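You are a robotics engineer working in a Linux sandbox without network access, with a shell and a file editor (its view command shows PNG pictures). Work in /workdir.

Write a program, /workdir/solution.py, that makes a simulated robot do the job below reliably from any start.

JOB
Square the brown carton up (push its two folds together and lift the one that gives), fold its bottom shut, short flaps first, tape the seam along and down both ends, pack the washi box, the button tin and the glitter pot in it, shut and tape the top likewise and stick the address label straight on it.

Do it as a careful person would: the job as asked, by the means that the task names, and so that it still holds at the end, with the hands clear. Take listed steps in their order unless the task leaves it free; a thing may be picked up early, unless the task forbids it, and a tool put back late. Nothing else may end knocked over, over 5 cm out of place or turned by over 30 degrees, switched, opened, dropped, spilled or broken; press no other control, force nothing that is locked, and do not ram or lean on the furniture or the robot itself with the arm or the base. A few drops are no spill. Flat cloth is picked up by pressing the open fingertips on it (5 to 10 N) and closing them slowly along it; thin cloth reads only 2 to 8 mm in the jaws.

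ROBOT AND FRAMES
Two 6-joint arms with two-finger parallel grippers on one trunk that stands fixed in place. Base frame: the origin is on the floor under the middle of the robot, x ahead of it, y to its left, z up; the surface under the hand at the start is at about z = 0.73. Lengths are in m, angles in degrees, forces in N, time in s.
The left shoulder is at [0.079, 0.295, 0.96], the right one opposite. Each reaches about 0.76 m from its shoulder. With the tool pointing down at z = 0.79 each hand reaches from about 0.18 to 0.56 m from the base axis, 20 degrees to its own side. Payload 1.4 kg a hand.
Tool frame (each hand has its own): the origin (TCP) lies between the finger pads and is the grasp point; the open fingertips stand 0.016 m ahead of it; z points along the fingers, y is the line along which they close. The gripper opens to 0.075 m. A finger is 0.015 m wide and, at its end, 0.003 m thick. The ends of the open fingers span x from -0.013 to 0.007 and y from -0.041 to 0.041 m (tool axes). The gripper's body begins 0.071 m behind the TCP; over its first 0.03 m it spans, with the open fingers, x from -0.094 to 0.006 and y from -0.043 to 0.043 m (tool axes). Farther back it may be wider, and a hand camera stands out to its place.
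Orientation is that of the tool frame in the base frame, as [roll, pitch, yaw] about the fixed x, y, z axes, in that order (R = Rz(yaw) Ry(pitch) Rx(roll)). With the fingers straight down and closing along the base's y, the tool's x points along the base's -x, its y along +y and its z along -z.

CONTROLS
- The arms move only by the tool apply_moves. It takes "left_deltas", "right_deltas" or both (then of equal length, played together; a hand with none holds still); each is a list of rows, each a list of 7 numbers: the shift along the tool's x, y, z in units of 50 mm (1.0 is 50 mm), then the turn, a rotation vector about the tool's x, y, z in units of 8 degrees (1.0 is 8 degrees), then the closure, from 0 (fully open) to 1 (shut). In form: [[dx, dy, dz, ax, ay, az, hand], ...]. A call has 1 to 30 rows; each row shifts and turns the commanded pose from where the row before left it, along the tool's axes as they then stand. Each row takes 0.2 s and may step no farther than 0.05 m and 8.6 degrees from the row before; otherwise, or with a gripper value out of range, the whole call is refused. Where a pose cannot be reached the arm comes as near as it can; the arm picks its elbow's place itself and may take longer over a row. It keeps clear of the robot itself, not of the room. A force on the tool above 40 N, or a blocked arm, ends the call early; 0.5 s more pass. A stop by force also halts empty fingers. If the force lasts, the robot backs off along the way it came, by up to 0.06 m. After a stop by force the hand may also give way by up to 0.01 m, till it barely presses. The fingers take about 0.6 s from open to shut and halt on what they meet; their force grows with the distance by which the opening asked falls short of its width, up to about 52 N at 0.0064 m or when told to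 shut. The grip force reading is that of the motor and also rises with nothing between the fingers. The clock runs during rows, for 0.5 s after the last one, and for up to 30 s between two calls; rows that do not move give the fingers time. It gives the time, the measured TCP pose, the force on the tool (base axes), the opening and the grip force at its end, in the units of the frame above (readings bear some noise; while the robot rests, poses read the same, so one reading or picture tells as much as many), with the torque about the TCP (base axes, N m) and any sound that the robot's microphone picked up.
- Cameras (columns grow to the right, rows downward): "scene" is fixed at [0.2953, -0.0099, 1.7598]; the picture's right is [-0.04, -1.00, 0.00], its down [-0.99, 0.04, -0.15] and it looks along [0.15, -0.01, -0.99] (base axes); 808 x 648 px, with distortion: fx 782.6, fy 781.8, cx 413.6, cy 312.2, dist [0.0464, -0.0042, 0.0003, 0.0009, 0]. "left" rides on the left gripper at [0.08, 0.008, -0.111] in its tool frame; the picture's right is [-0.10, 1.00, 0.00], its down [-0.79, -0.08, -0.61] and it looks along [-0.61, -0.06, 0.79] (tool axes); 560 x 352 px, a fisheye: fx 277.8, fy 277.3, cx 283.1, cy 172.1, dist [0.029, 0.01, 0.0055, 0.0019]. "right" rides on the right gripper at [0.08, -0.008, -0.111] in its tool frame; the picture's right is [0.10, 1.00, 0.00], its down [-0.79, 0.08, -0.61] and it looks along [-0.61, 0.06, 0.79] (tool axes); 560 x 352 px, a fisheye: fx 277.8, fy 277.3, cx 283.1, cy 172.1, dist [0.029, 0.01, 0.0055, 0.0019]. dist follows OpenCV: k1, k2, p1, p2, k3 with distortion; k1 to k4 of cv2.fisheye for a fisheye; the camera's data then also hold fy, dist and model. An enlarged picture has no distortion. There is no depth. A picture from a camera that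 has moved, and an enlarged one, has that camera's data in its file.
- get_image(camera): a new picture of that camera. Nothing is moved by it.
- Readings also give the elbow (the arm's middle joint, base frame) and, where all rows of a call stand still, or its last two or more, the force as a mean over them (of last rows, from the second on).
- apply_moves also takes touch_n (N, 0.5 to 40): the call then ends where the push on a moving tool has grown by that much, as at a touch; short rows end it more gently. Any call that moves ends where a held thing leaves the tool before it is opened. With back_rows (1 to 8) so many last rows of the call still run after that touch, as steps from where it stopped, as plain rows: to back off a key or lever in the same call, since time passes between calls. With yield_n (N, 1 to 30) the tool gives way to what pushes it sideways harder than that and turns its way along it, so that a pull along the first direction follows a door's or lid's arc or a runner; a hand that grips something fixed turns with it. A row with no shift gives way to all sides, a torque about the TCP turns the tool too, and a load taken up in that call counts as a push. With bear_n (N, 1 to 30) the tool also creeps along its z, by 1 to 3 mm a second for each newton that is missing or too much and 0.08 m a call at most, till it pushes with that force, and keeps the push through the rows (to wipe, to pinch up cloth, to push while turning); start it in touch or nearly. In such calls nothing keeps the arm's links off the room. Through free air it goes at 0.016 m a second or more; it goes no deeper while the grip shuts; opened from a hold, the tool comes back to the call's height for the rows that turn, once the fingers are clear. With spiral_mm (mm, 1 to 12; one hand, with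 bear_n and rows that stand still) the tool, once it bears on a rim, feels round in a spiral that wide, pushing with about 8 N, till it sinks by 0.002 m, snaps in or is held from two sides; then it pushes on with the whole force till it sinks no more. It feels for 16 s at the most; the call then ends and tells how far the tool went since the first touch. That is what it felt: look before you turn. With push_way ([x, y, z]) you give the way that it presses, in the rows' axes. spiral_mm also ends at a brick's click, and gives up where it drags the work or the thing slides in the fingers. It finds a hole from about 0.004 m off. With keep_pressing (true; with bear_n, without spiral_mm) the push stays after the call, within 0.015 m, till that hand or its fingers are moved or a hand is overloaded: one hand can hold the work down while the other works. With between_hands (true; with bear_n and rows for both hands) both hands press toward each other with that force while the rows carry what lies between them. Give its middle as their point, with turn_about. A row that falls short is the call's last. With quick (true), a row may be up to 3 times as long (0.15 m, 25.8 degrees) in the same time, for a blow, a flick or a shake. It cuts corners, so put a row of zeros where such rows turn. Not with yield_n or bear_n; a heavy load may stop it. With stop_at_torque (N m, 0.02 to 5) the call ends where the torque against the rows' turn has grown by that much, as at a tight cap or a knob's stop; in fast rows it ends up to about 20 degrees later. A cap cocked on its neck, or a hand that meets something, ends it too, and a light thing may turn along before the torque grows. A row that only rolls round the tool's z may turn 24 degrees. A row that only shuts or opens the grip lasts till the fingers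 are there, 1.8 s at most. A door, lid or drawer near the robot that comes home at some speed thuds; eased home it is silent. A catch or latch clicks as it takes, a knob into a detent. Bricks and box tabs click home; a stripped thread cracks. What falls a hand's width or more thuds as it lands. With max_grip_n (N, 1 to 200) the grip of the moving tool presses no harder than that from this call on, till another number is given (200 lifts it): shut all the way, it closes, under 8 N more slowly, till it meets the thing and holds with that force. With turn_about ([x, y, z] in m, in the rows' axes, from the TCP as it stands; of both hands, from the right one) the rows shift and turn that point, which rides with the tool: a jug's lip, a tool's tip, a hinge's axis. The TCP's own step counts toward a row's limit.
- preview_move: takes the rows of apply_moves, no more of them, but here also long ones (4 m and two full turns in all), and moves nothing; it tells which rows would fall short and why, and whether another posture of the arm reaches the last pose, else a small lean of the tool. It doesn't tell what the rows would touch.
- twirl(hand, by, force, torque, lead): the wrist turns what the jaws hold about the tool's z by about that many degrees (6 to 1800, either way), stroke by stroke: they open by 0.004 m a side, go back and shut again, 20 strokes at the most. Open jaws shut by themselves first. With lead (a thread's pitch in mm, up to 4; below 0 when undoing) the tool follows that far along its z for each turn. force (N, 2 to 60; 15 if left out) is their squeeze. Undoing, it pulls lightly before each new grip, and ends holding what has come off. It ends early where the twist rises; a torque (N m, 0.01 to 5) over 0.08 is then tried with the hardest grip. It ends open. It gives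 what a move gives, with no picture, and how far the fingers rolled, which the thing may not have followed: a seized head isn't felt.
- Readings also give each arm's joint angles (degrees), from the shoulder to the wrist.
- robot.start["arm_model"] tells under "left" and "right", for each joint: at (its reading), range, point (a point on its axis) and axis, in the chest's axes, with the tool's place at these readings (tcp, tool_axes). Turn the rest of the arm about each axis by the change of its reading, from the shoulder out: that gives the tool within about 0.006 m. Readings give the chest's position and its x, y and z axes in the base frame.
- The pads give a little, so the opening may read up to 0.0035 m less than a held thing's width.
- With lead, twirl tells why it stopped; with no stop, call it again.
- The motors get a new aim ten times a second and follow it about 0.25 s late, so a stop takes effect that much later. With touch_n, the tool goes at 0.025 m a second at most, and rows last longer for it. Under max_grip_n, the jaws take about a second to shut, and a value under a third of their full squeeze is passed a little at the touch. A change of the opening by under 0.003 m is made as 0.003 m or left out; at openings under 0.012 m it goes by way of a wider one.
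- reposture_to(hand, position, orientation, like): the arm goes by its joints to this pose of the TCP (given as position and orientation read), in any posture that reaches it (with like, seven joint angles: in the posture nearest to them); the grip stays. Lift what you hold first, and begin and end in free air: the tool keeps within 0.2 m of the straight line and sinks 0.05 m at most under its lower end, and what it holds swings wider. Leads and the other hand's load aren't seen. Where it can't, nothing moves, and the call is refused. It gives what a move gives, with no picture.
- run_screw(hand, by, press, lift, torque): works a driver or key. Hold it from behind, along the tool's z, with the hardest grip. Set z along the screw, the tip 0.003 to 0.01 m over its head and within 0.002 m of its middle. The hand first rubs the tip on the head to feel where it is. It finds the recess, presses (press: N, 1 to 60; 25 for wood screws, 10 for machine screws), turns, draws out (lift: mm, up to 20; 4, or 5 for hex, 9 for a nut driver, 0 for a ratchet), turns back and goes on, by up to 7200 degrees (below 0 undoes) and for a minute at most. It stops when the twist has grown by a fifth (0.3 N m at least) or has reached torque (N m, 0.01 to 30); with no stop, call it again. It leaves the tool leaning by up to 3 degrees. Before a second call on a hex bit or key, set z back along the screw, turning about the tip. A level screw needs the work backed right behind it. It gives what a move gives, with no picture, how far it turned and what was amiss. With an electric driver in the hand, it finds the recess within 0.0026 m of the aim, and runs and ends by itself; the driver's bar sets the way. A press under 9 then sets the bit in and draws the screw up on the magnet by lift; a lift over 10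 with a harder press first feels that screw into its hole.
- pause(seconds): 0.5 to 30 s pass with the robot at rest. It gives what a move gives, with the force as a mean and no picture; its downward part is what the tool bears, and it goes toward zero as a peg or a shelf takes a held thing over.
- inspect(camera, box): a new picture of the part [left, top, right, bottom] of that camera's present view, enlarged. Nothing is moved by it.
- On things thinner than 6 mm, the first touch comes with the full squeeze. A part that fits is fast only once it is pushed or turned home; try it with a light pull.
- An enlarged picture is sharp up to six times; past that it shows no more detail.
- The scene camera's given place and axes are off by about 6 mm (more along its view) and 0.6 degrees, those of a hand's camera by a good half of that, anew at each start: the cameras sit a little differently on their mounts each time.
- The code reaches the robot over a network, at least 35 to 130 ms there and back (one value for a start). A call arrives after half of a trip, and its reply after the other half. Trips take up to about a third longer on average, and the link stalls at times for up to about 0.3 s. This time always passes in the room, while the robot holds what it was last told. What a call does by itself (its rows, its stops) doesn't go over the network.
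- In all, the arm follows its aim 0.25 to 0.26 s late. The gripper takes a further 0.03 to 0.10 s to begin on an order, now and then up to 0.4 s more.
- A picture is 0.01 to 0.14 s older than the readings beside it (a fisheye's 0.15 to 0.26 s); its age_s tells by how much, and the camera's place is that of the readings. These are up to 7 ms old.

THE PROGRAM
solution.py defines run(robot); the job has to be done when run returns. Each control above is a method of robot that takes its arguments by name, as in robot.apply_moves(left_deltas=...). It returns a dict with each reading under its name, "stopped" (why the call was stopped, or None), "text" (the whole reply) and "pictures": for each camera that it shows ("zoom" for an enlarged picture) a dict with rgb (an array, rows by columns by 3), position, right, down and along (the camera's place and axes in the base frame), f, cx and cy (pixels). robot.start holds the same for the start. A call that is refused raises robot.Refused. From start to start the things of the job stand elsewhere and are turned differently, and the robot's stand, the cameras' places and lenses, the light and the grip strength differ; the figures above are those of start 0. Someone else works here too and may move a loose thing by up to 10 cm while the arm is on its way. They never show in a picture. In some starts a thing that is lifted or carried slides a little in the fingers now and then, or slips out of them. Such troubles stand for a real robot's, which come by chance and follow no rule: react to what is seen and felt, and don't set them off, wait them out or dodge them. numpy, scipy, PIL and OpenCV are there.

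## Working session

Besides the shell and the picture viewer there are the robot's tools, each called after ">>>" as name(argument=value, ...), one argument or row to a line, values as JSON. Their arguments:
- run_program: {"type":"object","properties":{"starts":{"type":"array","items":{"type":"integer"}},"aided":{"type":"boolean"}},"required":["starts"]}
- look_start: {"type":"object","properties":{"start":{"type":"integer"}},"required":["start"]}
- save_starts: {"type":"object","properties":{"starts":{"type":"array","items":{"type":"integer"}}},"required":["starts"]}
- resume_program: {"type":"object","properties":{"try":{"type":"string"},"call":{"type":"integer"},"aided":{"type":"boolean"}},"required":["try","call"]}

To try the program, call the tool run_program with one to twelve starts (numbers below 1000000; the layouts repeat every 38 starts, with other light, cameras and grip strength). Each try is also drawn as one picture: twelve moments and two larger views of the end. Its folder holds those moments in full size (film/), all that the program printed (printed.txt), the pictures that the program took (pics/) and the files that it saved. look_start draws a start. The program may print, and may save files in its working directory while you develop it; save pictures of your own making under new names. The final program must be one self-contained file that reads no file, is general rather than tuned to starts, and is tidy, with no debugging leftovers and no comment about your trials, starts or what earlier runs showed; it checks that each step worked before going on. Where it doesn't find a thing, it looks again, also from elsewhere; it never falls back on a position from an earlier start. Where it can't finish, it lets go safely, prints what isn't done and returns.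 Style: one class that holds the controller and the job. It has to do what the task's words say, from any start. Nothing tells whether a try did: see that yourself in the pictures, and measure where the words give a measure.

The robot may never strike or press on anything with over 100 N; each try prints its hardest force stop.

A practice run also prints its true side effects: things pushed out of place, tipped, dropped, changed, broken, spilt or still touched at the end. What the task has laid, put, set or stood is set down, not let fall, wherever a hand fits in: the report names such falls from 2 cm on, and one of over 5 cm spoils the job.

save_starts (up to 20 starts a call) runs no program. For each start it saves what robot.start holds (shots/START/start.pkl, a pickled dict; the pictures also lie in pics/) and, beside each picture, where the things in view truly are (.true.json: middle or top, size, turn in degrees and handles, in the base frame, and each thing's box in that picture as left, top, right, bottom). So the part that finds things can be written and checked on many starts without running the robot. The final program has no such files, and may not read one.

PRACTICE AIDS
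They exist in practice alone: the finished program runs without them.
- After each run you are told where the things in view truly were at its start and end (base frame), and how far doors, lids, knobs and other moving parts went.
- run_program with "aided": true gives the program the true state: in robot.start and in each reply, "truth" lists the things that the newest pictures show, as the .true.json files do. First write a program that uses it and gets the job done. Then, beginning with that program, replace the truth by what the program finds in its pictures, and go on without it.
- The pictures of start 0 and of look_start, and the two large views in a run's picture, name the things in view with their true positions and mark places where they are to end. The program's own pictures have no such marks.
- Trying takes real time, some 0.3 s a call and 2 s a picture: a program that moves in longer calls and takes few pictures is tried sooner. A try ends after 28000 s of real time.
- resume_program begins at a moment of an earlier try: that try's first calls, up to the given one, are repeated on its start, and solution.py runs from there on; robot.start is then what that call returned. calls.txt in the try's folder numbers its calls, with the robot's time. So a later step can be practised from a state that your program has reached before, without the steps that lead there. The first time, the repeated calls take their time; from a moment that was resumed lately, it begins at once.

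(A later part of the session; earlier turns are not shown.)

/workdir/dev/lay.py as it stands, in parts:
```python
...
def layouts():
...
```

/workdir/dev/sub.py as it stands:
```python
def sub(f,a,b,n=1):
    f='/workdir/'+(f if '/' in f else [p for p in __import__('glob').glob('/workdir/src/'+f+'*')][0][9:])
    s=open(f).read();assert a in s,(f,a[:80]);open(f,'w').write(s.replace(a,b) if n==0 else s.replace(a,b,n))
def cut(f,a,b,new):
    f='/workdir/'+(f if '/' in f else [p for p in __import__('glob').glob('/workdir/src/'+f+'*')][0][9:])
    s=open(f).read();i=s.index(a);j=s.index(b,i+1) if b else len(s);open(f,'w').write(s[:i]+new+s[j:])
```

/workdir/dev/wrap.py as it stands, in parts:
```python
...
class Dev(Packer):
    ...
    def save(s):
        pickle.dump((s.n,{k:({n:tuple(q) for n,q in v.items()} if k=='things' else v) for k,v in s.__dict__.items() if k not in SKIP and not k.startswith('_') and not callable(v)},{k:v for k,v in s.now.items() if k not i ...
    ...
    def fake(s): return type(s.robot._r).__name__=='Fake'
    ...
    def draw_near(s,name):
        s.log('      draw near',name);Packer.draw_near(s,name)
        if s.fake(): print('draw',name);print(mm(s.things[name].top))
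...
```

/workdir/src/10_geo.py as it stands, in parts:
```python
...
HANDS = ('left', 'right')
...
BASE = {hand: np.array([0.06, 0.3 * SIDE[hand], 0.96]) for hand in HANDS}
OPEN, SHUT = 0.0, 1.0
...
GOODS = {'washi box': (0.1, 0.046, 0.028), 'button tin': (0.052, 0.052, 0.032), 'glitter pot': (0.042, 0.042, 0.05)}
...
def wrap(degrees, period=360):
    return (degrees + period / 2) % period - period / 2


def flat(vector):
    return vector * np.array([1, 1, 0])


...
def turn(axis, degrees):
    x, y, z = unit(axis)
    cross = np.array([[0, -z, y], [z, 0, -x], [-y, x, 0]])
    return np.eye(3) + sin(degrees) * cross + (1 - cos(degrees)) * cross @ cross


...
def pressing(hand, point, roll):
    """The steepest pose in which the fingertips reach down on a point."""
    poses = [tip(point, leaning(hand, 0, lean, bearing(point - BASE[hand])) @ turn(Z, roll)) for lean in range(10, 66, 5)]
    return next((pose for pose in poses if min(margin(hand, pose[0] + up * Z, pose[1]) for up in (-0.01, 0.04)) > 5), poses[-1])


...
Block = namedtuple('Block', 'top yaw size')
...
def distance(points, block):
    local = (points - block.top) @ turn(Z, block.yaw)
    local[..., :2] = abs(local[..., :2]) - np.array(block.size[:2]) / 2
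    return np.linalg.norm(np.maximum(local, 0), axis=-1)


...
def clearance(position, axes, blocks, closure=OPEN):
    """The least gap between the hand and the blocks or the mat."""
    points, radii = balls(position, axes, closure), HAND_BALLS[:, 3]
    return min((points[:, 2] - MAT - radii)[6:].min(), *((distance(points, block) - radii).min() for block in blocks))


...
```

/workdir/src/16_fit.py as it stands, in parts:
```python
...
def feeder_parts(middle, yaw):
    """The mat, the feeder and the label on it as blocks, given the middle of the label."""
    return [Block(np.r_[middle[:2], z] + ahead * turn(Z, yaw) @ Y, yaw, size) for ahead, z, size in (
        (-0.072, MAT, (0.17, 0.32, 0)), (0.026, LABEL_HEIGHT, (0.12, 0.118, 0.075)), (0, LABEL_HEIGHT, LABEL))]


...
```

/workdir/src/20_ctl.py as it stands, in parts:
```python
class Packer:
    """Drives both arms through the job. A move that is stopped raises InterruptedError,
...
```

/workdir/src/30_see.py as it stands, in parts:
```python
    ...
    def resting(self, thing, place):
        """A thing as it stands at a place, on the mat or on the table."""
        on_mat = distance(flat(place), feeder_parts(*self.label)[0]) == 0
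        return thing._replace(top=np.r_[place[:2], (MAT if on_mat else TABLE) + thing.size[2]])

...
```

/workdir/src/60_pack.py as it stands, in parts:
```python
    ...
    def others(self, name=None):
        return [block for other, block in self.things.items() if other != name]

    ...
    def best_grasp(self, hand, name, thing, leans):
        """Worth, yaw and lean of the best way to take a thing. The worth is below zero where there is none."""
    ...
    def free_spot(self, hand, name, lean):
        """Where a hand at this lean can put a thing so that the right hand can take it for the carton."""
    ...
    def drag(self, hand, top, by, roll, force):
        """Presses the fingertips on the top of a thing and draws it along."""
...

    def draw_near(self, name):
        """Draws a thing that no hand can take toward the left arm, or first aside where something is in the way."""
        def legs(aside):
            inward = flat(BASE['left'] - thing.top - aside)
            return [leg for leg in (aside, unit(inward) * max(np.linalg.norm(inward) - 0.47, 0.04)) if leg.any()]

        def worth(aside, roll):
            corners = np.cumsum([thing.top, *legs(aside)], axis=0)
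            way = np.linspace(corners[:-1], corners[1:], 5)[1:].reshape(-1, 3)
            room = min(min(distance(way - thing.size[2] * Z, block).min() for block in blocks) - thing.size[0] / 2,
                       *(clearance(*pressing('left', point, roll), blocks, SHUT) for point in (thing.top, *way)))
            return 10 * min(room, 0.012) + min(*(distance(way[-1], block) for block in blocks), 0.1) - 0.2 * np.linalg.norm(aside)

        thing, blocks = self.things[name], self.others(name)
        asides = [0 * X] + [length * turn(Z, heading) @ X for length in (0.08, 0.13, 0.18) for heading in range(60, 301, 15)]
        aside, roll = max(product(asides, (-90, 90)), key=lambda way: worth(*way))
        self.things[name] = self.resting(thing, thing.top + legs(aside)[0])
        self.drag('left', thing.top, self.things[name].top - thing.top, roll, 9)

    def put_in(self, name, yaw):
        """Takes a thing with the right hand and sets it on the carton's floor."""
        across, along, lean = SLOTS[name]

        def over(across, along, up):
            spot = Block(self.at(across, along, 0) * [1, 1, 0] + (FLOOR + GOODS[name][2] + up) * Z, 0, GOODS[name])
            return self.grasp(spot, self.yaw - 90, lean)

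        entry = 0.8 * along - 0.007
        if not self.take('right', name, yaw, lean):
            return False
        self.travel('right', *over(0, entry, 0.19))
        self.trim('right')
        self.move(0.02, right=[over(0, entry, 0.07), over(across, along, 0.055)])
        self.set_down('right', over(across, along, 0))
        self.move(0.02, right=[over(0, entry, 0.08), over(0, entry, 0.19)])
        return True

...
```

```bash
cd /workdir && cat src/30_see.py && cat dev/wrap.py && cat dev/reach.py dev/lay.py dev/dry2.py
```

```text
    # Looking

    def develop(self, name, picture):
        """Adds to a picture its tints, as they differ from that of the table."""
        camera = dict(picture, **{key: np.array(picture[key], float) for key in ('position', 'right', 'down', 'along')})
        camera['position'] -= self.eye_error * (name == 'scene')
        if name not in self.wood:
            self.wood[name] = table_tint(camera)
        return dict(camera, tints=tints(camera['rgb']) - self.wood[name])

    def look(self, point=None, size=0.55):
        """A picture of the scene camera, enlarged round a point where one is given."""
        if point is None:
            return self.develop('scene', self.robot.get_image(camera='scene')['pictures']['scene'])
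        half = self.eye['f'] * size / 2 / np.linalg.norm(point - self.eye['position']) * np.array([1, 0.85])
        corner = np.clip(project(self.eye, point) - half, 0, np.maximum(self.eye['size'] - 2 * half, 0))
        box = np.r_[corner, np.minimum(corner + 2 * half, self.eye['size'])].astype(int).tolist()
        return self.develop('scene', self.robot.inspect(camera='scene', box=box)['pictures']['zoom'])

    def glance(self, hand):
        return self.develop(hand, self.robot.get_image(camera=hand)['pictures'][hand])

    def peek(self, hand, target, eye, aslant=38):
        """A picture of a hand's camera, taken from a point toward a target that lies so far aslant of the fingers."""
        lens = axes_from([-sin(aslant), -0.06 * SIDE[hand], cos(aslant)], Z)
        turns = [turn(target - eye, roll) @ axes_from(target - eye, X) @ lens.T for roll in range(0, 360, 15)]
        poses = [(eye - axes @ [0.08, 0.008 * SIDE[hand], -0.111], axes) for axes in turns]
        self.closure[hand] = OPEN
        self.travel(hand, *max(poses, key=lambda pose: min(margin(hand, *pose), 700 * clearance(*pose, self.others()))))
        self.wait(0.5)
        return self.glance(hand)

    def overlook(self, hand, point, aside=0):
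        """A picture of a place from above, in which the fingers do not hide it."""
        way = flat(point - BASE[hand])
        eye = point - way + turn(Z, aside) @ unit(way) * np.clip(np.linalg.norm(way) - 0.1, 0.2, 0.4) + 0.37 * Z
        return self.peek(hand, point, eye, 19)

    def views(self, point):
        """Pictures of a place from one side after the other."""
        self.park()
        yield self.look(point, 0.7)
        for aside in (0, -12, 12):
            camera = self.overlook(HANDS[int(point[1] < 0)], point, aside)
            self.park()
            yield camera

    def search(self, name, fit, point):
        """What a fit finds in the first picture that shows a thing near a point."""
        for camera in self.views(point):
            found = fit(camera, point)
            if found:
                return found
        raise RuntimeError(f'the {name} was not found')

    def survey(self):
        """Learns the table's colour in each camera, and finds the table's edge, the wall and the leaflet."""
        for hand in HANDS:
            self.develop(hand, self.robot.start['pictures'][hand])
        self.park()
        camera = self.look()
        self.eye = dict(camera, rgb=None, tints=None, size=np.array(camera['rgb'].shape[1::-1]))
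        self.edge, self.things['wall'], self.things['leaflet'] = find_room(camera)

    def calibrate(self):
        """Finds how far the scene camera is off, by where it shows the fingertips in front of the flat carton."""
        errors = []
        for hand, along, heights in (('left', 0.06, (0.2, 0.11)), ('right', -0.2, (0.11, 0.2))):
            self.closure[hand] = SHUT
            ray = unit(self.eye['position'] - self.at(-0.03, along, 0))
            for height in heights:
                point = self.at(-0.03, along, 0) + ray * height / ray[2]
                poses = [tip(point, leaning(hand, lean, forward)) for lean in range(-45, 46, 15) for forward in (0, 15, 30)]
                self.swing(**{hand: max(poses, key=lambda pose: abs(pose[1][:, 1] @ ray) + min(margin(hand, *pose) - 8, 0))})
                shift = fit_fingers(shrunk(self.look(point, 0.2), 2), *self.pose(hand))
                errors.append(shift - ray * shift[2] / ray[2])
            self.park(hand)
        self.eye_error = np.mean(errors, axis=0)

    def find_carton(self, *levels):
        """Looks how the carton is placed. levels tell how it may be: LYING, UPENDED or UPRIGHT. Returns the picture."""
        self.park()
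        masked = [cuboid(*feeder_parts(*self.label)[0]._replace(size=(0.2, 0.35, 0))), *gun_parts(self.gun, self.eye['position'])[1:]]
        for _ in range(3):
            near = self.things['carton'].top
            camera = self.look(np.r_[near[:2], TABLE + 0.09], 0.6)
            fits = {level: fit_tube(camera, masked, near) if level == LYING else fit_carton(camera, masked, level, near)
                    for level in levels or [self.level]}
            self.level = max(fits, key=lambda level: fits[level][0])
            _, self.middle, self.yaw, self.shear, self.flaps = fits[self.level]
            self.things['carton'] = carton_block(self.middle, self.yaw, self.shear, self.flaps)
            if np.linalg.norm((self.things['carton'].top - near)[:2]) < 0.07:
                break
        return camera

    def expect_carton(self, place):
        self.things['carton'] = self.things['carton']._replace(top=np.r_[place[:2], self.things['carton'].top[2]])

    def find_label(self):
        self.label = self.search('label', fit_feeder, self.label[0])
        self.things['feeder'] = Block(self.label[0] + 0.014 * turn(Z, self.label[1]) @ Y, self.label[1], (0.12, 0.142, 0.075))

    def find_thing(self, name):
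        seen = self.search(name, lambda camera, near: fit_thing(camera, name, near, 0.25), self.things[name].top)
        self.things[name] = self.resting(seen, seen.top)

    def resting(self, thing, place):
        """A thing as it stands at a place, on the mat or on the table."""
        on_mat = distance(flat(place), feeder_parts(*self.label)[0]) == 0
        return thing._replace(top=np.r_[place[:2], (MAT if on_mat else TABLE) + thing.size[2]])

    def sight_gun(self, expected):
        """The gun as it shows from over its handle, or from higher up where that is out of reach."""
        hold = self.best_hold(expected) if expected.stance == 'flat' else None
        if hold is None:
            return fit_gun(self.overlook('right', gun_point(expected, GUN_MIDDLE)), expected)
        self.closure['right'] = OPEN
        self.travel('right', *self.gun_grasp(expected, hold, 0.13))
        self.wait(0.5)
        return fit_gun(self.glance('right'), expected)

    def find_gun(self):
        """Looks for the tape gun where it should be, then all over the right of the table, till two looks agree."""
        for place in (None, (0.45, -0.62), (0.4, -0.45), (0.65, -0.55), (0.35, -0.78), (0.6, -0.75), (0.5, -0.2)):
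            guess = fit_gun(self.overlook('right', np.r_[place, TABLE]), gun_at(*place, 0)) if place else self.gun
            for _ in range(3):
                seen = guess and self.sight_gun(guess)
                if seen and np.linalg.norm(seen.handle - guess.handle) < 0.05 and seen.stance[:3] == guess.stance[:3]:
                    self.gun = seen
                    return
                guess = seen
        raise RuntimeError('the tape gun was not found')

# ---------------------------------------------------------------- dev
import pickle, glob, copy
np.set_printoptions(precision=3,suppress=True,linewidth=220)
Gun.__reduce__=Block.__reduce__=lambda g:(tuple,(list(g),))
class Proxy:
    def __init__(s,robot,dev): s._r=robot;s._d=dev;s.start=robot.start;s.Refused=robot.Refused
    def __getattr__(s,k):
        f=getattr(s._r,k)
        def call(**kw):
            r=f(**kw);s._d.n+=1;s._d.after(k,kw,r);s._d.save();return r
        return call
SKIP={'robot','now','f','sf','n','start'}
class Dev(Packer):
    aided=True
    def __init__(s,robot,run=None,call=0,old=False):
        s.n=call;ME[:]=[s];s._lf=open('looks.pkl','wb');s.f=open('log.txt','w');s.sf=open('state.pkl','wb');s.truth={};s.watch=True
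        for t in robot.start.get('truth',[]): s.truth[t['name']]=t
        Packer.__init__(s,Proxy(robot,s))
        if run:
            f=open(glob.glob(f'/workdir/runs/{run}/state.pkl')[0],'rb');now=s.truth
            if 1:
                try:
                    while True:
                        n,d,r=pickle.load(f)
                        if n==call: s.__dict__.update(d);st=r
                except EOFError: pass
            if hasattr(s,'things'): s.things={n:Block(*q) for n,q in s.things.items()}
            for k in('gun','gun_rest','gun_home'):
                g=getattr(s,k,None)
                if g: setattr(s,k,gun_at(*g[0][:2],*g[1:]))
            s.truth.update(now if type(robot).__name__!='Fake' else {})
            if type(robot).__name__=='Fake': robot.set(s.aim);s.now=dict(robot.r)
    def save(s):
        pickle.dump((s.n,{k:({n:tuple(q) for n,q in v.items()} if k=='things' else v) for k,v in s.__dict__.items() if k not in SKIP and not k.startswith('_') and not callable(v)},{k:v for k,v in s.now.items() if k not in('pictures','text','truth','arm_model')}),s.sf);s.sf.flush()
    def log(s,*a): print(*a,file=s.f,flush=True)
    def after(s,name,kw,r):
        for t in r.get('truth',[]): s.truth[t['name']]=t
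        s._last=r.get('truth',[])
        if name in('get_image','inspect') and not s.fake(): s.note(name,kw,r)
        if name=='reposture_to': return s.log(f'{s.n:3d} {name}',r['text'][:150].replace('\n',' '))
        if name!='apply_moves': return s.log(f'{s.n:3d} {name}',*[v for v in kw.values()])
        import sys
        f=sys._getframe(2)
        while f.f_code.co_name in('play','move','swing','shift','grip','trim','through','lift'): last=f.f_code.co_name;f=f.f_back
        s.now=r
        for h in HANDS:
            if h+'_deltas' not in kw: continue
            p,R=s.pose(h);t=p+R@s.pivot[h];a=s.goal[h]
            s.log(f"{s.n:3d} {r['clock']:.0f} {f.f_code.co_name[:9]}:{last[:2]} {h[0]}",np.round(t*1000).astype(int),'e',np.round((t-a[0]-a[1]@s.pivot[h])*1000).astype(int),np.round(turn_vector(R@a[1].T)).astype(int),'F',np.round(r[h+'_contact_force']).astype(int),'o',round(r[h+'_opening']*1000),'m',round(margin(h,*s.aim[h])),r['stopped'] or '',*[f'{k[:70]}:{str(v)[:90]}' for k,v in r.items() if k not in('stopped','text','clock','truth','pictures','arm_model') and not k.startswith(('left_','right_','chest')) and 'allow' not in k and 'so far' not in k])
        if s.watch and 'truth' in r: s.angles()
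    def angles(s):
        T=s.truth;n=lambda k:round(T.get('brown carton '+k,{}).get('now',-999));t=T.get('brown carton',{})
        line=' '.join(map(str,['      wall',n('left wall'),'B',[n(k+' bottom flap') for k in('left','right','front','back')],'T',[n(k+' top flap') for k in('left','right','front','back')],T.get('brown carton inside',{}).get('top'),t.get('yaw'),t.get('tilt')])).replace(', ',',')
        if line!=getattr(s,'_line',''): s.log(line);s._line=line
    def fake(s): return type(s.robot._r).__name__=='Fake'
    def note(s,name,kw,r):
        import sys
        f=sys._getframe(2);names=[]
        while f and len(names)<6: names.append(f.f_code.co_name);f=f.f_back
        names=[n for n in names if n not in('look','glance','call','after','<lambda>','views','search')]
        pickle.dump(dict(n=s.n,by=names,cam=kw.get('camera'),kind=name,truth=r.get('truth'),all=copy.deepcopy(s.truth),pose={h:s.pose(h) for h in HANDS},opening={h:s.now[h+'_opening'] for h in HANDS},
            **{k:getattr(s,k,None) for k in('middle','yaw','place','gun','level','flaps','hold','wood','eye_error','label')},things={n:tuple(q) for n,q in s.things.items()}),s._lf);s._lf.flush()
    def true_rim(s,z):
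        c=[];T={t['name']:t for t in s._last};ref=s.truth['brown carton inside']['top'] if 'brown carton inside' in T else None
        if 'brown carton inside' in T: t=T['brown carton inside'];c=[(np.array(t['top']),t['yaw'])]
        W={n:np.array(t['centre']) for n,t in T.items() if n=='brown carton' or n.startswith('brown') and(n.endswith('wall') or n.endswith('flap'))}
        if ref is None: ref=np.mean(list(W.values()),0)
        for n,t in T.items():
            if n=='brown carton': yaw=t['yaw'];d=0.0817*turn(Z,yaw)@Y
            elif n.startswith('brown') and n.endswith('wall'):
                v=np.array(t['centre'])-t['pivot'];yaw=np.degrees(np.arctan2(v[1],v[0]));d=turn(Z,yaw)@Y*(0.0817 if 'back' in n else 0.1117);yaw+=0 if 'back' in n else 90
            else: continue
            c.append((min((np.array(t['centre'])+k*d for k in(1,-1)),key=lambda p:np.linalg.norm((p-ref)[:2])),yaw))
        if not c:
            for n,t in T.items():
                if n.endswith('flap') and('front' in n or 'back' in n) and t['pivot'][2]>z-0.02:
                    v=np.array(t['centre'])-t['pivot'];d=unit(v*[1,1,0]);c.append((np.array(t['pivot'])+0.0817*d,np.degrees(np.arctan2(d[1],d[0]))+90))
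        y0=c[0][1];return np.r_[np.mean([p for p,_ in c],0)[:2],z],wrap(y0+np.mean([wrap(y-y0,180) for _,y in c])+90,180)
    def seen(s): return {t['name']:t for t in getattr(s,'_last',[])}
    def find_carton(s,*levels):
        if s.fake():
            s.park();c=s.look();first=not hasattr(s,'level');s.level=levels[-1] if levels else s.level;t=s.truth.get('brown carton',{'centre':[.45,-.1],'yaw':-90})
            if s.level==LYING: s.middle,s.yaw=(np.r_[t['centre'][:2],TABLE],t['yaw']+90) if not hasattr(s,'_slid') else (s.place,0)
            else: s.middle=np.r_[(s.place if levels==(LYING,UPENDED) else s.things['carton'].top)[:2],s.level]
            s.shear=90;s.flaps=np.array([60,60,60,60.]) if hasattr(s,'_folded') else np.array([60,60,0,0.]);s.things['carton']=carton_block(s.middle,s.yaw,s.shear,s.flaps);return c
        c=Packer.find_carton(s,*levels);T=s.seen();e=''
        try:
            if s.level==LYING: t=T['brown carton'];m,y=np.array(t['centre']),t['yaw']+90
            else: m,y=s.true_rim(s.level)
            e=f'err {mm(s.middle-m)[:2]} {wrap(s.yaw-y,180):.1f}'
        except Exception: pass
        s.log('      carton',{LYING:'L',UPENDED:'B',UPRIGHT:'T'}[s.level],mm(s.middle)[:2],round(s.yaw),round(s.shear),s.flaps.astype(int),e);s.angles();return c
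    def slide_flat(s): Packer.slide_flat(s);s._slid=1
    def fold_long_flaps(s): Packer.fold_long_flaps(s);s._folded=1
    def turn_over(s,*a): Packer.turn_over(s,*a);s.__dict__.pop('_folded',0)
    def slide(s,place,by):
        a=Packer.slide(s,place,by)
        if s.fake(): s.yaw=wrap(s.yaw+a,180)
        return a
    def calibrate(s):
        Packer.calibrate(s);s.log('      eye',mm(s.eye_error),'edge',s.edge)
        if s.fake(): s.eye_error*=0
    def roll_up_end(s):
        try: return Packer.roll_up_end(s)
        except InterruptedError:
            if s.fake(): return -0.125
            raise
    def insist(s,what,step,*a):
        def st():
            try: step()
            except InterruptedError as e: s.log('      trouble',what,str(e)[:70]);raise
        Packer.insist(s,what,st,*a)
    def half_taped(s):
        COVER.clear();r=Packer.half_taped(s) or s.fake();s.log('      taped',r,COVER,mm(s.track));return r
    def find_label(s):
        if s.fake(): t=s.truth['address label'];s.search=lambda *a:(np.r_[t['centre'][:2],LABEL_HEIGHT],t['yaw'])
        Packer.find_label(s);t=s.seen().get('address label');s.log('      label',mm(s.label[0])[:2],round(s.label[1]),Q,*(('err',mm(s.label[0]-t['centre']),round(wrap(s.label[1]-t['yaw']),1)) if t else ()))
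    def find_thing(s,n):
        if s.fake():
            if not hasattr(s,'place'): t=s.truth[n];s.things[n]=Block(np.r_[t['centre'][:2],MAT+GOODS[n][2]],t['yaw'],GOODS[n])
        else: Packer.find_thing(s,n)
    def is_packed(s,n):
        r=Packer.is_packed(s,n) or s.fake();s.log('      packed',n,r);return r
    def draw_near(s,name):
        s.log('      draw near',name);Packer.draw_near(s,name)
        if s.fake(): print('draw',name);print(mm(s.things[name].top))
    def plan_label(s,*a):
        r=Packer.plan_label(s,*a);t=(r[0][0],*map(int,r[0][1:]),mm(r[1])[:2],np.round(r[2]));s.log('      label plan',*t)
        if s.fake(): print('label',*t)
        return r
    def recover(s): s.log('      recover');Packer.recover(s)
    def go(s,*steps):
        try:
            for k in steps: getattr(s,k)() if isinstance(k,str) else k()
            s.park()
        except (RuntimeError,InterruptedError) as e: print('STOP',str(e)[:100]);s.recover()
        except Exception as e:
            import traceback;s.log(traceback.format_exc());print('CRASH',repr(e)[:150],traceback.extract_tb(e.__traceback__)[-1][1:3])
    def onward(s,first):
        A='prepare open_carton close_bottom turn_carton_over pack_goods close_top stick_label put_gun_back'.split();return A[A.index(first):]
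def resume(robot,cases,cls=None):
    """cases: {(run, call): steps(b)}; picks the one whose time agrees with the start."""
    def off(k): return abs(float([l for l in open(f'/workdir/runs/{k[0]}/calls.txt') if l.split()[0]==str(k[1])][0].split()[1])-robot.start['clock'])
    import os
    k=list(cases)[int(os.environ.get('K',0))] if type(robot).__name__=='Fake' else min(cases,key=off)
    b=(cls or Dev)(robot,*k);v=cases[k];b.go(*(v.split() if isinstance(v,str) else v(b)))
mm=lambda v:np.round(np.array(v)*1000).astype(int)
Q=0;COVER=[];ME=[]
def _wrap():
    g=globals();f0,f1,f2,f3=fit_solids,fit_thing,fit_label,tape_cover
    def solids(*a): r=f0(*a);g['Q']=round(float(r[1]),2);return r
    def thing(c,n,near,reach,*a):
        s=ME[0]
        if s.fake(): return s.things[n]
        b=f1(c,n,near,reach,*a);t=s.seen().get(n);s.log('      thing',n[:6],c.get('model','scene')[:5],b and mm(b.top)[:2],Q,*(('err',b and mm(b.top-t['centre']-GOODS[n][2]/2*Z),b and n[0]=='w' and round(wrap(b.yaw-t['yaw'],180)) or '',t.get('tilt') or '') if t else ()));return b
    def label(c,m,y):
        s=ME[0]
        if s.fake(): return m,y
        r=f2(c,m,y);t=s.seen().get('address label');s.log('      LABEL',r and (mm(r[0]-m)[:2],round(r[1]-y,1)),Q,*(('true',mm(t['centre']-m),round(wrap(t['yaw']-y,180),1),t.get('tilt')) if t else ()));return r
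    def held(c,m,y,l,f=fit_held_carton):
        s=ME[0]
        if s.fake(): return m,y
        r=f(c,m,y,l);e=''
        try: t=s.true_rim(l);e=f'err {mm(r[0]-t[0])[:2]} {wrap(r[1]-t[1],180):.1f}'
        except Exception: pass
        s.log('      held',mm(r[0]-m)[:2],round(r[1]-y,1),e);return r
    g['fit_held_carton']=held
    def gun(c,e,f=fit_gun):
        s=ME[0]
        if s.fake(): t=s.truth.get('red tape gun',{});return e if s.gun_home else gun_at(*t['handles'][0][:2],t['yaw']) if 'handles' in t else gun_at(0.456,-0.455,-21)
        r=f(c,e);t=s.seen().get('red tape gun',{})
        s.log('      gun',*((r.stance,mm(r.handle)[:2],round(r.yaw)) if r else ('None',)),*((('err',mm(r.handle-t['handles'][0]),round(wrap(r.yaw-t['yaw']))) if r else ('true',mm(t['handles'][0]),t['yaw']))+(t.get('tilt'),) if 'handles' in t else ()))
        if getattr(s,'cheat',0) and 'handles' in t:
            k=t.get('tilt',0);T=gun_at(*t['handles'][0][:2],t['yaw'],'flat' if k<45 else 'flipped' if k>135 else 'on its nose')
            if not r or np.linalg.norm(r.handle-T.handle)>.04 or abs(wrap(r.yaw-T.yaw))>15 or r.stance[:3]!=T.stance[:3]: s.log('      gun CHEAT');return T
        return r
    g['fit_gun']=gun
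    def cover(c,p): r=f3(c,p);COVER.append(round(float(r),2));return r
    g.update(fit_solids=solids,fit_thing=thing,fit_label=label,tape_cover=cover)
_wrap()
exec(open('/workdir/dev/lay.py').read())
from multiprocessing import Pool
def one(a):
    s,d=a
    p=Packer.__new__(Packer);p.things=dict(d['things']);p.place=d['place'];p.yaw=15;p.edge=d['edge'];p.label=d['label'];p.drag=lambda *a:0
    p.things['carton']=Block(np.array([p.place[0],-0.34,.907]),0,(.177,.237,.1))
    o=f"{s:2d} "
    for n in GOODS:
        t=p.things[n];(w,y,l),h=max((p.best_grasp(h,n,t,range(20,45,6)),h) for h in HANDS)
        for _ in range(4):
            if w>0: break
            p.draw_near(n);o+=str(np.round((p.things[n].top-t.top)[:2]*1000).astype(int));t=p.things[n];(w,y,l),h=max((p.best_grasp(h,n,t,range(20,45,6)),h) for h in HANDS)
        o+=f"{h[0]}{w:.0f} "
        if w>0 and p.free_spot(h,n,l)[0] is None: o+='NOSPOT'
        del p.things[n]
    try: r=p.plan_label();o+=f'| {tuple(r[0])} y{r[1][1]:.2f} {wrap(r[2][0],180):.0f} {r[2][2]}'
    except RuntimeError: o+='| NONE'
    return o
print('\n'.join(Pool(2).map(one,list(layouts()))))
exec(open('/workdir/dev/ds.py').read())
import glob;exec(''.join(open(f).read() for f in sorted(glob.glob('/workdir/src/[2-8]*.py'))))
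def layouts():
    p='/workdir/tmp/layouts.pkl'
    if not os.path.exists(p):
        L={}
        for s in range(58):
            c,T,_=shot(s)
            if 'address label' not in T or s%38 in L: continue
            e,w,l=find_room(c);t=T['address label'];L[s%38]=dict(edge=e,wall=tuple(w),leaflet=tuple(l),label=(np.r_[t['centre'][:2],LABEL_HEIGHT],t['yaw']))
        pickle.dump(L,open(p,'wb'))
    for s,d in sorted(pickle.load(open(p,'rb')).items()):
        m,y=d['label'];R=turn(Z,y);T={'wall':Block(*d['wall']),'leaflet':Block(*d['leaflet']),'feeder':Block(m+0.014*R@Y,y,(0.12,0.142,0.075))}
        for n,o,a in(('washi box',(0,-.202,0),-3),('button tin',(-.045,-.116,0),0),('glitter pot',(.045,-.117,0),0)): T[n]=Block(np.r_[(m+R@o)[:2],MAT+GOODS[n][2]],y+a,GOODS[n])
        nearest=min(T[n].top[1]-np.hypot(*T[n].size[:2])/2 for n in(*GOODS,'feeder'));front=np.array([d['edge'],np.clip(nearest-0.19,-0.21,-0.15),TABLE])
        d['place']=np.r_[np.clip(min(max(d['edge']+.15,.435),d['edge']+distance(front,T['leaflet'])-0.2),0.405,0.47),front[1:]];d['things']=T
        yield s,d
import sys,pickle,os
import numpy as np
from scipy.spatial.transform import Rotation as Rot
os.chdir('/workdir/tmp');sys.path.insert(0,'/workdir')
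import solution as S
C={};exec(open('/workdir/dev/caps.py').read(),C);DEV=[]
i0=S.Dev.__init__
def init(s,*a,**k):
    i0(s,*a,**k);s.n0=s.n;DEV.append(s)
S.Dev.__init__=init
class Fake:
    g={'left':0,'right':0}
    Refused=ValueError
    def __init__(s):
        s.start=pickle.load(open('/workdir/shots/'+os.environ.get('S','22')+'/start.pkl','rb'));s.r=dict(s.start);s.n=0;s.c={h:(np.array(s.r[h+'_position']),Rot.from_euler('xyz',s.r[h+'_orientation'],degrees=True).as_matrix()) for h in('left','right')}
        import json;s.start['truth']=sum((json.load(open('/workdir/shots/'+os.environ.get('S','22')+f'/pics/000_{k}.true.json'))['things'] for k in('left','right','scene')),[]);s.r.pop('truth',0)
    def set(s,aim):
        for h,(p,R) in aim.items(): s.c[h]=p,R;s.r[h+'_position']=list(p+[0,0,max(0,0.731-p[2]-0.016*R[2,2])]);s.r[h+'_orientation']=list(Rot.from_matrix(R).as_euler('xyz',degrees=True))
    def apply_moves(s,**k):
        s.n+=1;n=0;W={h:[s.c[h]] for h in s.c}
        for h in('left','right'):
            p,R=s.c[h];worst=9
            for row in k.get(h+'_deltas',[]):
                assert np.linalg.norm(row[:3])<=1 and np.linalg.norm(row[3:6])*8<=8.6,row
                p=p+R@np.array(row[:3])*0.05;R=R@Rot.from_rotvec(np.array(row[3:6])*8,degrees=True).as_matrix()
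                m=S.margin(h,p,R);W[h].append((p,R));s.g[h]=row[6]
                if m<worst: worst=m;w=(p,S.joints(h,p,R))
            if worst<-0.3: print('UNREACHABLE call',s.n,h,round(worst,1),w[0],np.round(w[1][0]),round(w[1][1],3))
            n=max(n,len(k.get(h+'_deltas',[])));s.set({h:(p,R)})
        G=[]
        for i in range(n+1):
            l,r=[W[h][min(i,len(W[h])-1)] for h in('left','right')]
            A=C['arm_pts']('left',*l,s.g['left']);B=C['arm_pts']('right',*r,s.g['right'])
            if DEV and DEV[0].load['right'][1].any() and DEV[0].load['right'][0][0]>0: B=B+C['gun_pts'](*r)
            G.append(C['gap'](A,B))
        if min(G)<0.015: print('close call',s.n+(DEV[0].n0 if DEV else 0),'row',int(np.argmin(G)),'of',n,round(min(G)*1000),'mm')
        s.r['right_opening']=0.022;s.r['stopped']=None;s.r['clock']+=0.6+0.2*n;return dict(s.r)
    def get_image(s,camera): return dict(s.r,pictures=s.start['pictures'])
    def reposture_to(s,hand,position,orientation,like): s.set({hand:(np.array(position),Rot.from_euler('xyz',orientation,degrees=True).as_matrix())});return dict(s.r)
    def pause(s,**k): return dict(s.r)
    def inspect(s,**k): return dict(s.r,pictures={'zoom':s.start['pictures']['scene']})
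e0=S.eased
def eased(h,p,R,piv):
    q,Q=e0(h,p,R,piv);k=np.linalg.norm(S.turn_vector(R.T@Q))
    if k>4: print('eased call',f.n+1,h,round(k),np.round(S.joints(h,p,R)[0]),round(S.joints(h,p,R)[1],3))
    return q,Q
S.eased=eased
for k in('catch_fold','raise_fold','take'):
    if hasattr(S.Packer,k): setattr(S.Packer,k,(lambda g:lambda *a:g(*a) or True)(getattr(S.Packer,k)))
f=Fake();S.run(f);print('dry ok',f.n,'calls',round(f.r['clock']),'s')
```

```bash
cd /workdir && export OMP_NUM_THREADS=1 && python3 - <<'E'
from PIL import Image
L=[3,23,27,4,28,30]
W=Image.new('RGB',(3*540,2*433))
for i,s in enumerate(L):
    W.paste(Image.open(f'shots/{s}/pics/000_scene.png').convert('RGB').resize((540,433)),(i%3*540,i//3*433))
W.save('tmp/m.png')
E
cat dev/sub.py; cat dev/keep.sh; cat dev/sm; df -h . | tail -1
```

```text
def sub(f,a,b,n=1):
    f='/workdir/'+(f if '/' in f else [p for p in __import__('glob').glob('/workdir/src/'+f+'*')][0][9:])
    s=open(f).read();assert a in s,(f,a[:80]);open(f,'w').write(s.replace(a,b) if n==0 else s.replace(a,b,n))
def cut(f,a,b,new):
    f='/workdir/'+(f if '/' in f else [p for p in __import__('glob').glob('/workdir/src/'+f+'*')][0][9:])
    s=open(f).read();i=s.index(a);j=s.index(b,i+1) if b else len(s);open(f,'w').write(s[:i]+new+s[j:])
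#!/bin/bash
# copy the pictures and look records of new runs to data/
cd /workdir; mkdir -p data
for d in runs/*; do b=$(basename $d); [ -s $d/looks.pkl ] && [ -d $d/pics ] && [ ! -d data/$b ] && { mkdir data/$b; cp $d/looks.pkl $d/pics/* data/$b/; }; done; du -sh data
#!/bin/bash
# summary of a run's log: dev/sm 076_start13 [pattern]
cd /workdir; sed 's/\[ */[/g; s/  */ /g; s/-999/?/g; s/array//g; s/np.float64//g' runs/$1/log.txt | grep -E "${2:-^ (carton|trouble|held|eye|gun|taped|thing|packed|recover|draw|label|LABEL)|stopped|out of|leant}" | grep -v "recover:" | cut -c1-${3:-170}
/dev/vda        252G  5.5G   76G   7% /
```

View /workdir/tmp/m.png

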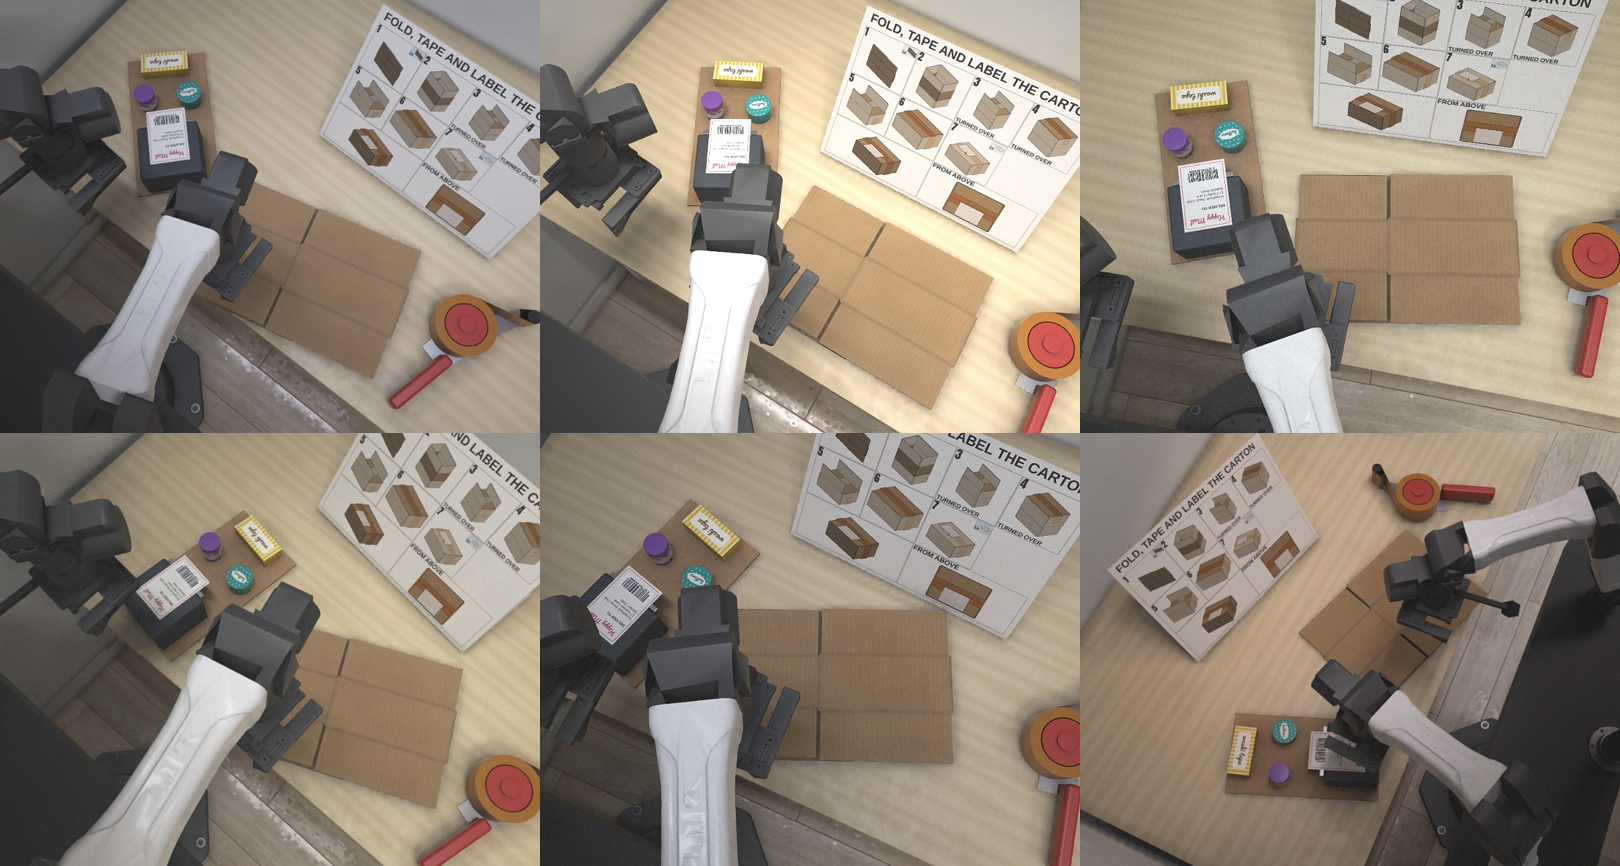

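```bash
cd /workdir && export OMP_NUM_THREADS=1 && python3 - <<'E'
exec(open('dev/sub.py').read())
cut('60','    def draw_near','    def put_in','''    def draw_near(self, name):
        """Draws a thing that no hand can take to where the left hand can, or first aside where something is in the way."""
        def room(corners, roll):
            way = np.linspace(corners[:-1], corners[1:], 5)[1:].reshape(-1, 3)
            return min(0.012, min(distance(way - thing.size[2] * Z, block).min() for block in blocks) - thing.size[0] / 2,
                       *(clearance(*pressing('left', point, roll), blocks, SHUT) for point in (corners[0], *way)))

        def length(corners):
            return np.linalg.norm(np.diff(corners, axis=0), axis=1).sum()

        def worth(spot):
            apart = min(distance(flat(spot), block) for block in blocks) - thing.size[0] / 2
            return min(500 * apart, self.best_grasp('left', name, self.resting(thing, spot), (20, 32))[0]) - 30 * length([thing.top, spot])

        thing, blocks = self.things[name], self.others(name)
        end = max((flat(BASE['left']) + thing.top[2] * Z + radius * turn(Z, heading) @ X
                   for radius in (0.42, 0.45, 0.48) for heading in range(-55, 30, 5)), key=worth)
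        asides = [length * turn(Z, heading) @ X for length in (0.08, 0.13, 0.18) for heading in range(60, 301, 15)]
        ways = [[thing.top, end]] + [[thing.top, thing.top + aside, end] for aside in asides]
        corners, roll = max(product(ways, (-90, 90)), key=lambda way: 10 * room(*way) - 0.3 * length(way[0]) - 0.02 * len(way[0]))
        self.things[name] = self.resting(thing, corners[1])
        self.drag('left', thing.top, self.things[name].top - thing.top, roll, 9)

''')
sub('dev/wrap.py',"""        if s.fake(): return m,y
        r=f2(c,m,y);""","""        if s.fake(): return m[0],y
        r=f2(c,m,y);m=m[0];""")
E
time python3 dev/reach.py
```

```text
 0 l8 l14 l17 | ('left', 0, 0, 20, -1) y-0.15 35 70
 1 l13 l12 l17 | ('right', -40, 0, 20, -1) y-0.25 -5 -70
 2 r12 l15 l17 | ('left', 0, 0, 20, -1) y-0.25 25 70
 3 [-57  57][-77 -21][-74 -43]l13 l6 l17 | ('left', 100, 16, 20, 1) y-0.25 -65 70
 4 [ 34 126][-174   45]l17 r6 l16 | ('right', -80, 0, 20, -1) y-0.38 15 0
 5 r13 r15 l17 | ('left', 0, 0, 20, -1) y-0.25 25 70
 6 l8 r13 l17 | ('right', -10, 0, 20, -1) y-0.25 -35 -70
 7 r8 r14 r16 | ('right', 0, 0, 20, -1) y-0.32 -55 -70
 8 l13 l15 l17 | ('left', 0, 0, 20, -1) y-0.15 35 70
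 9 l13 l14 l17 | ('left', 0, 0, 20, -1) y-0.17 35 70
10 l8 l13 l9 | ('left', -30, 0, 20, -1) y-0.15 55 70
11 l8 r13 l17 | ('right', -20, 0, 20, -1) y-0.15 -15 -70
12 l13 l14 l17 | ('left', 0, 0, 20, 1) y-0.21 15 70
13 r13 l14 l17 | ('left', 0, 0, 20, -1) y-0.25 25 70
14 r12 l14 l17 | ('left', 0, 0, 20, -1) y-0.25 25 70
15 r12 l15 l17 | ('left', 0, 0, 20, -1) y-0.25 25 70
16 l13 l14 l17 | ('left', 10, 0, 20, -1) y-0.15 25 70
17 r13 l14 l17 | ('left', 0, 0, 20, -1) y-0.15 35 70
18 l13 l14 l17 | ('left', 0, 0, 20, 1) y-0.17 15 70
19 l13 l14 l17 | ('left', 10, 0, 20, 1) y-0.21 15 70
20 l13 l14 l17 | ('left', 0, 0, 20, 1) y-0.19 15 70
21 l13 r13 l17 | ('left', 50, 0, 30, 1) y-0.21 15 70
22 l13 l13 l16 | ('left', 0, 0, 20, -1) y-0.15 35 70
23 [-65 113][-214  -92]l17 [ 90 156][-245   13]l17 l13 | ('left', 100, 8, 20, 1) y-0.21 -75 70
24 [ -65 -113]r0 l12 l13 | ('right', -60, 0, 20, -1) y-0.32 5 0
25 l13 l14 l17 | ('left', 0, 0, 20, -1) y-0.15 35 70
26 l13 l11 l17 | ('left', 30, 0, 20, 1) y-0.15 15 70
27 [-127  127][-180    0][ -47 -262]l17 l3 l14 | ('left', 70, 8, 40, 1) y-0.21 -5 70
28 [   0 -130][-323  -64]l17 l12 l17 | ('right', -70, 0, 20, -1) y-0.32 5 0
29 l13 l14 l17 | ('left', 20, 0, 20, 1) y-0.18 15 70
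30 [-40  69][-90  58]l17 l13 l17 | NONE
31 l13 l14 l17 | ('left', 20, 0, 20, 1) y-0.21 15 70
32 l13 l13 l17 | ('left', 30, 0, 20, 1) y-0.17 15 70
33 [  90 -156][-335 -131]l17 l6 l17 | ('left', 70, 0, 40, 1) y-0.15 -5 70
34 [-21  77][-54  73]l17 l13 l17 | ('right', -80, 0, 20, -1) y-0.32 15 0
35 [  34 -126][-337 -150]l17 l12 l17 | ('right', -90, 8, 30, -1) y-0.25 45 0
36 r12 l14 l17 | ('left', 10, 0, 20, -1) y-0.15 25 70
37 l8 l14 l17 | ('left', -10, 0, 20, -1) y-0.15 35 70
real	1m35.883s
user	2m53.495s
sys	0m0.176s
```

```bash
cd /workdir && export OMP_NUM_THREADS=1 && cat > dev/dragplot.py <<'E'
exec(open('/workdir/dev/lay.py').read())
import sys
from multiprocessing import Pool
def px(p): return (int(250-(p[1]-0.12)*500),int(420-(p[0]-0.05)*500))
def box(im,b,c):
    P=[px(b.top+turn(Z,b.yaw)@[i*b.size[0]/2,j*b.size[1]/2,0]) for i,j in((1,1),(1,-1),(-1,-1),(-1,1))];cv2.polylines(im,[np.array(P)],True,c,1)
def one(a):
    s,d=a;im=np.full((430,500,3),255,np.uint8)
    p=Packer.__new__(Packer);p.things=dict(d['things']);p.place=d['place'];p.yaw=15;p.edge=d['edge'];p.label=d['label'];p.drag=lambda *a:0
    p.things['carton']=Block(np.array([p.place[0],-0.34,.907]),0,(.177,.237,.1))
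    for b in p.things.values(): box(im,b,(0,0,0))
    box(im,feeder_parts(*p.label)[0],(150,150,150));cv2.circle(im,px(BASE['left']),int(.48*500),(0,160,0));cv2.circle(im,px(BASE['right']),int(.48*500),(0,160,0));cv2.line(im,px([p.edge,1]),px([p.edge,-1]),(0,0,0))
    o=f"{s:2d} "
    for n in GOODS:
        t=p.things[n];(w,y,l),h=max((p.best_grasp(h,n,t,range(20,45,6)),h) for h in HANDS)
        for _ in range(6):
            if w>0: break
            p.draw_near(n);cv2.arrowedLine(im,px(t.top),px(p.things[n].top),(0,0,255));t=p.things[n];box(im,t,(255,0,0));(w,y,l),h=max((p.best_grasp(h,n,t,range(20,45,6)),h) for h in HANDS)
        o+=f"{h[0]}{w:.0f} "
        if w>0 and p.free_spot(h,n,l)[0] is None: o+='NOSPOT'
        del p.things[n]
    cv2.putText(im,o,(5,420),0,.6,(0,0,0));return im
L=[int(a) for a in sys.argv[1:]]
I=Pool(2).map(one,[a for a in layouts() if a[0] in L]);I+=[I[0]*0]*(-len(I)%3)
cv2.imwrite('/workdir/tmp/m.png',np.vstack([np.hstack(I[i:i+3]) for i in range(0,len(I),3)]))
E
time python3 dev/dragplot.py 3 4 23 24 27 28 30 33 35
```

```text
real	0m39.319s
user	1m11.616s
sys	0m0.212s
```

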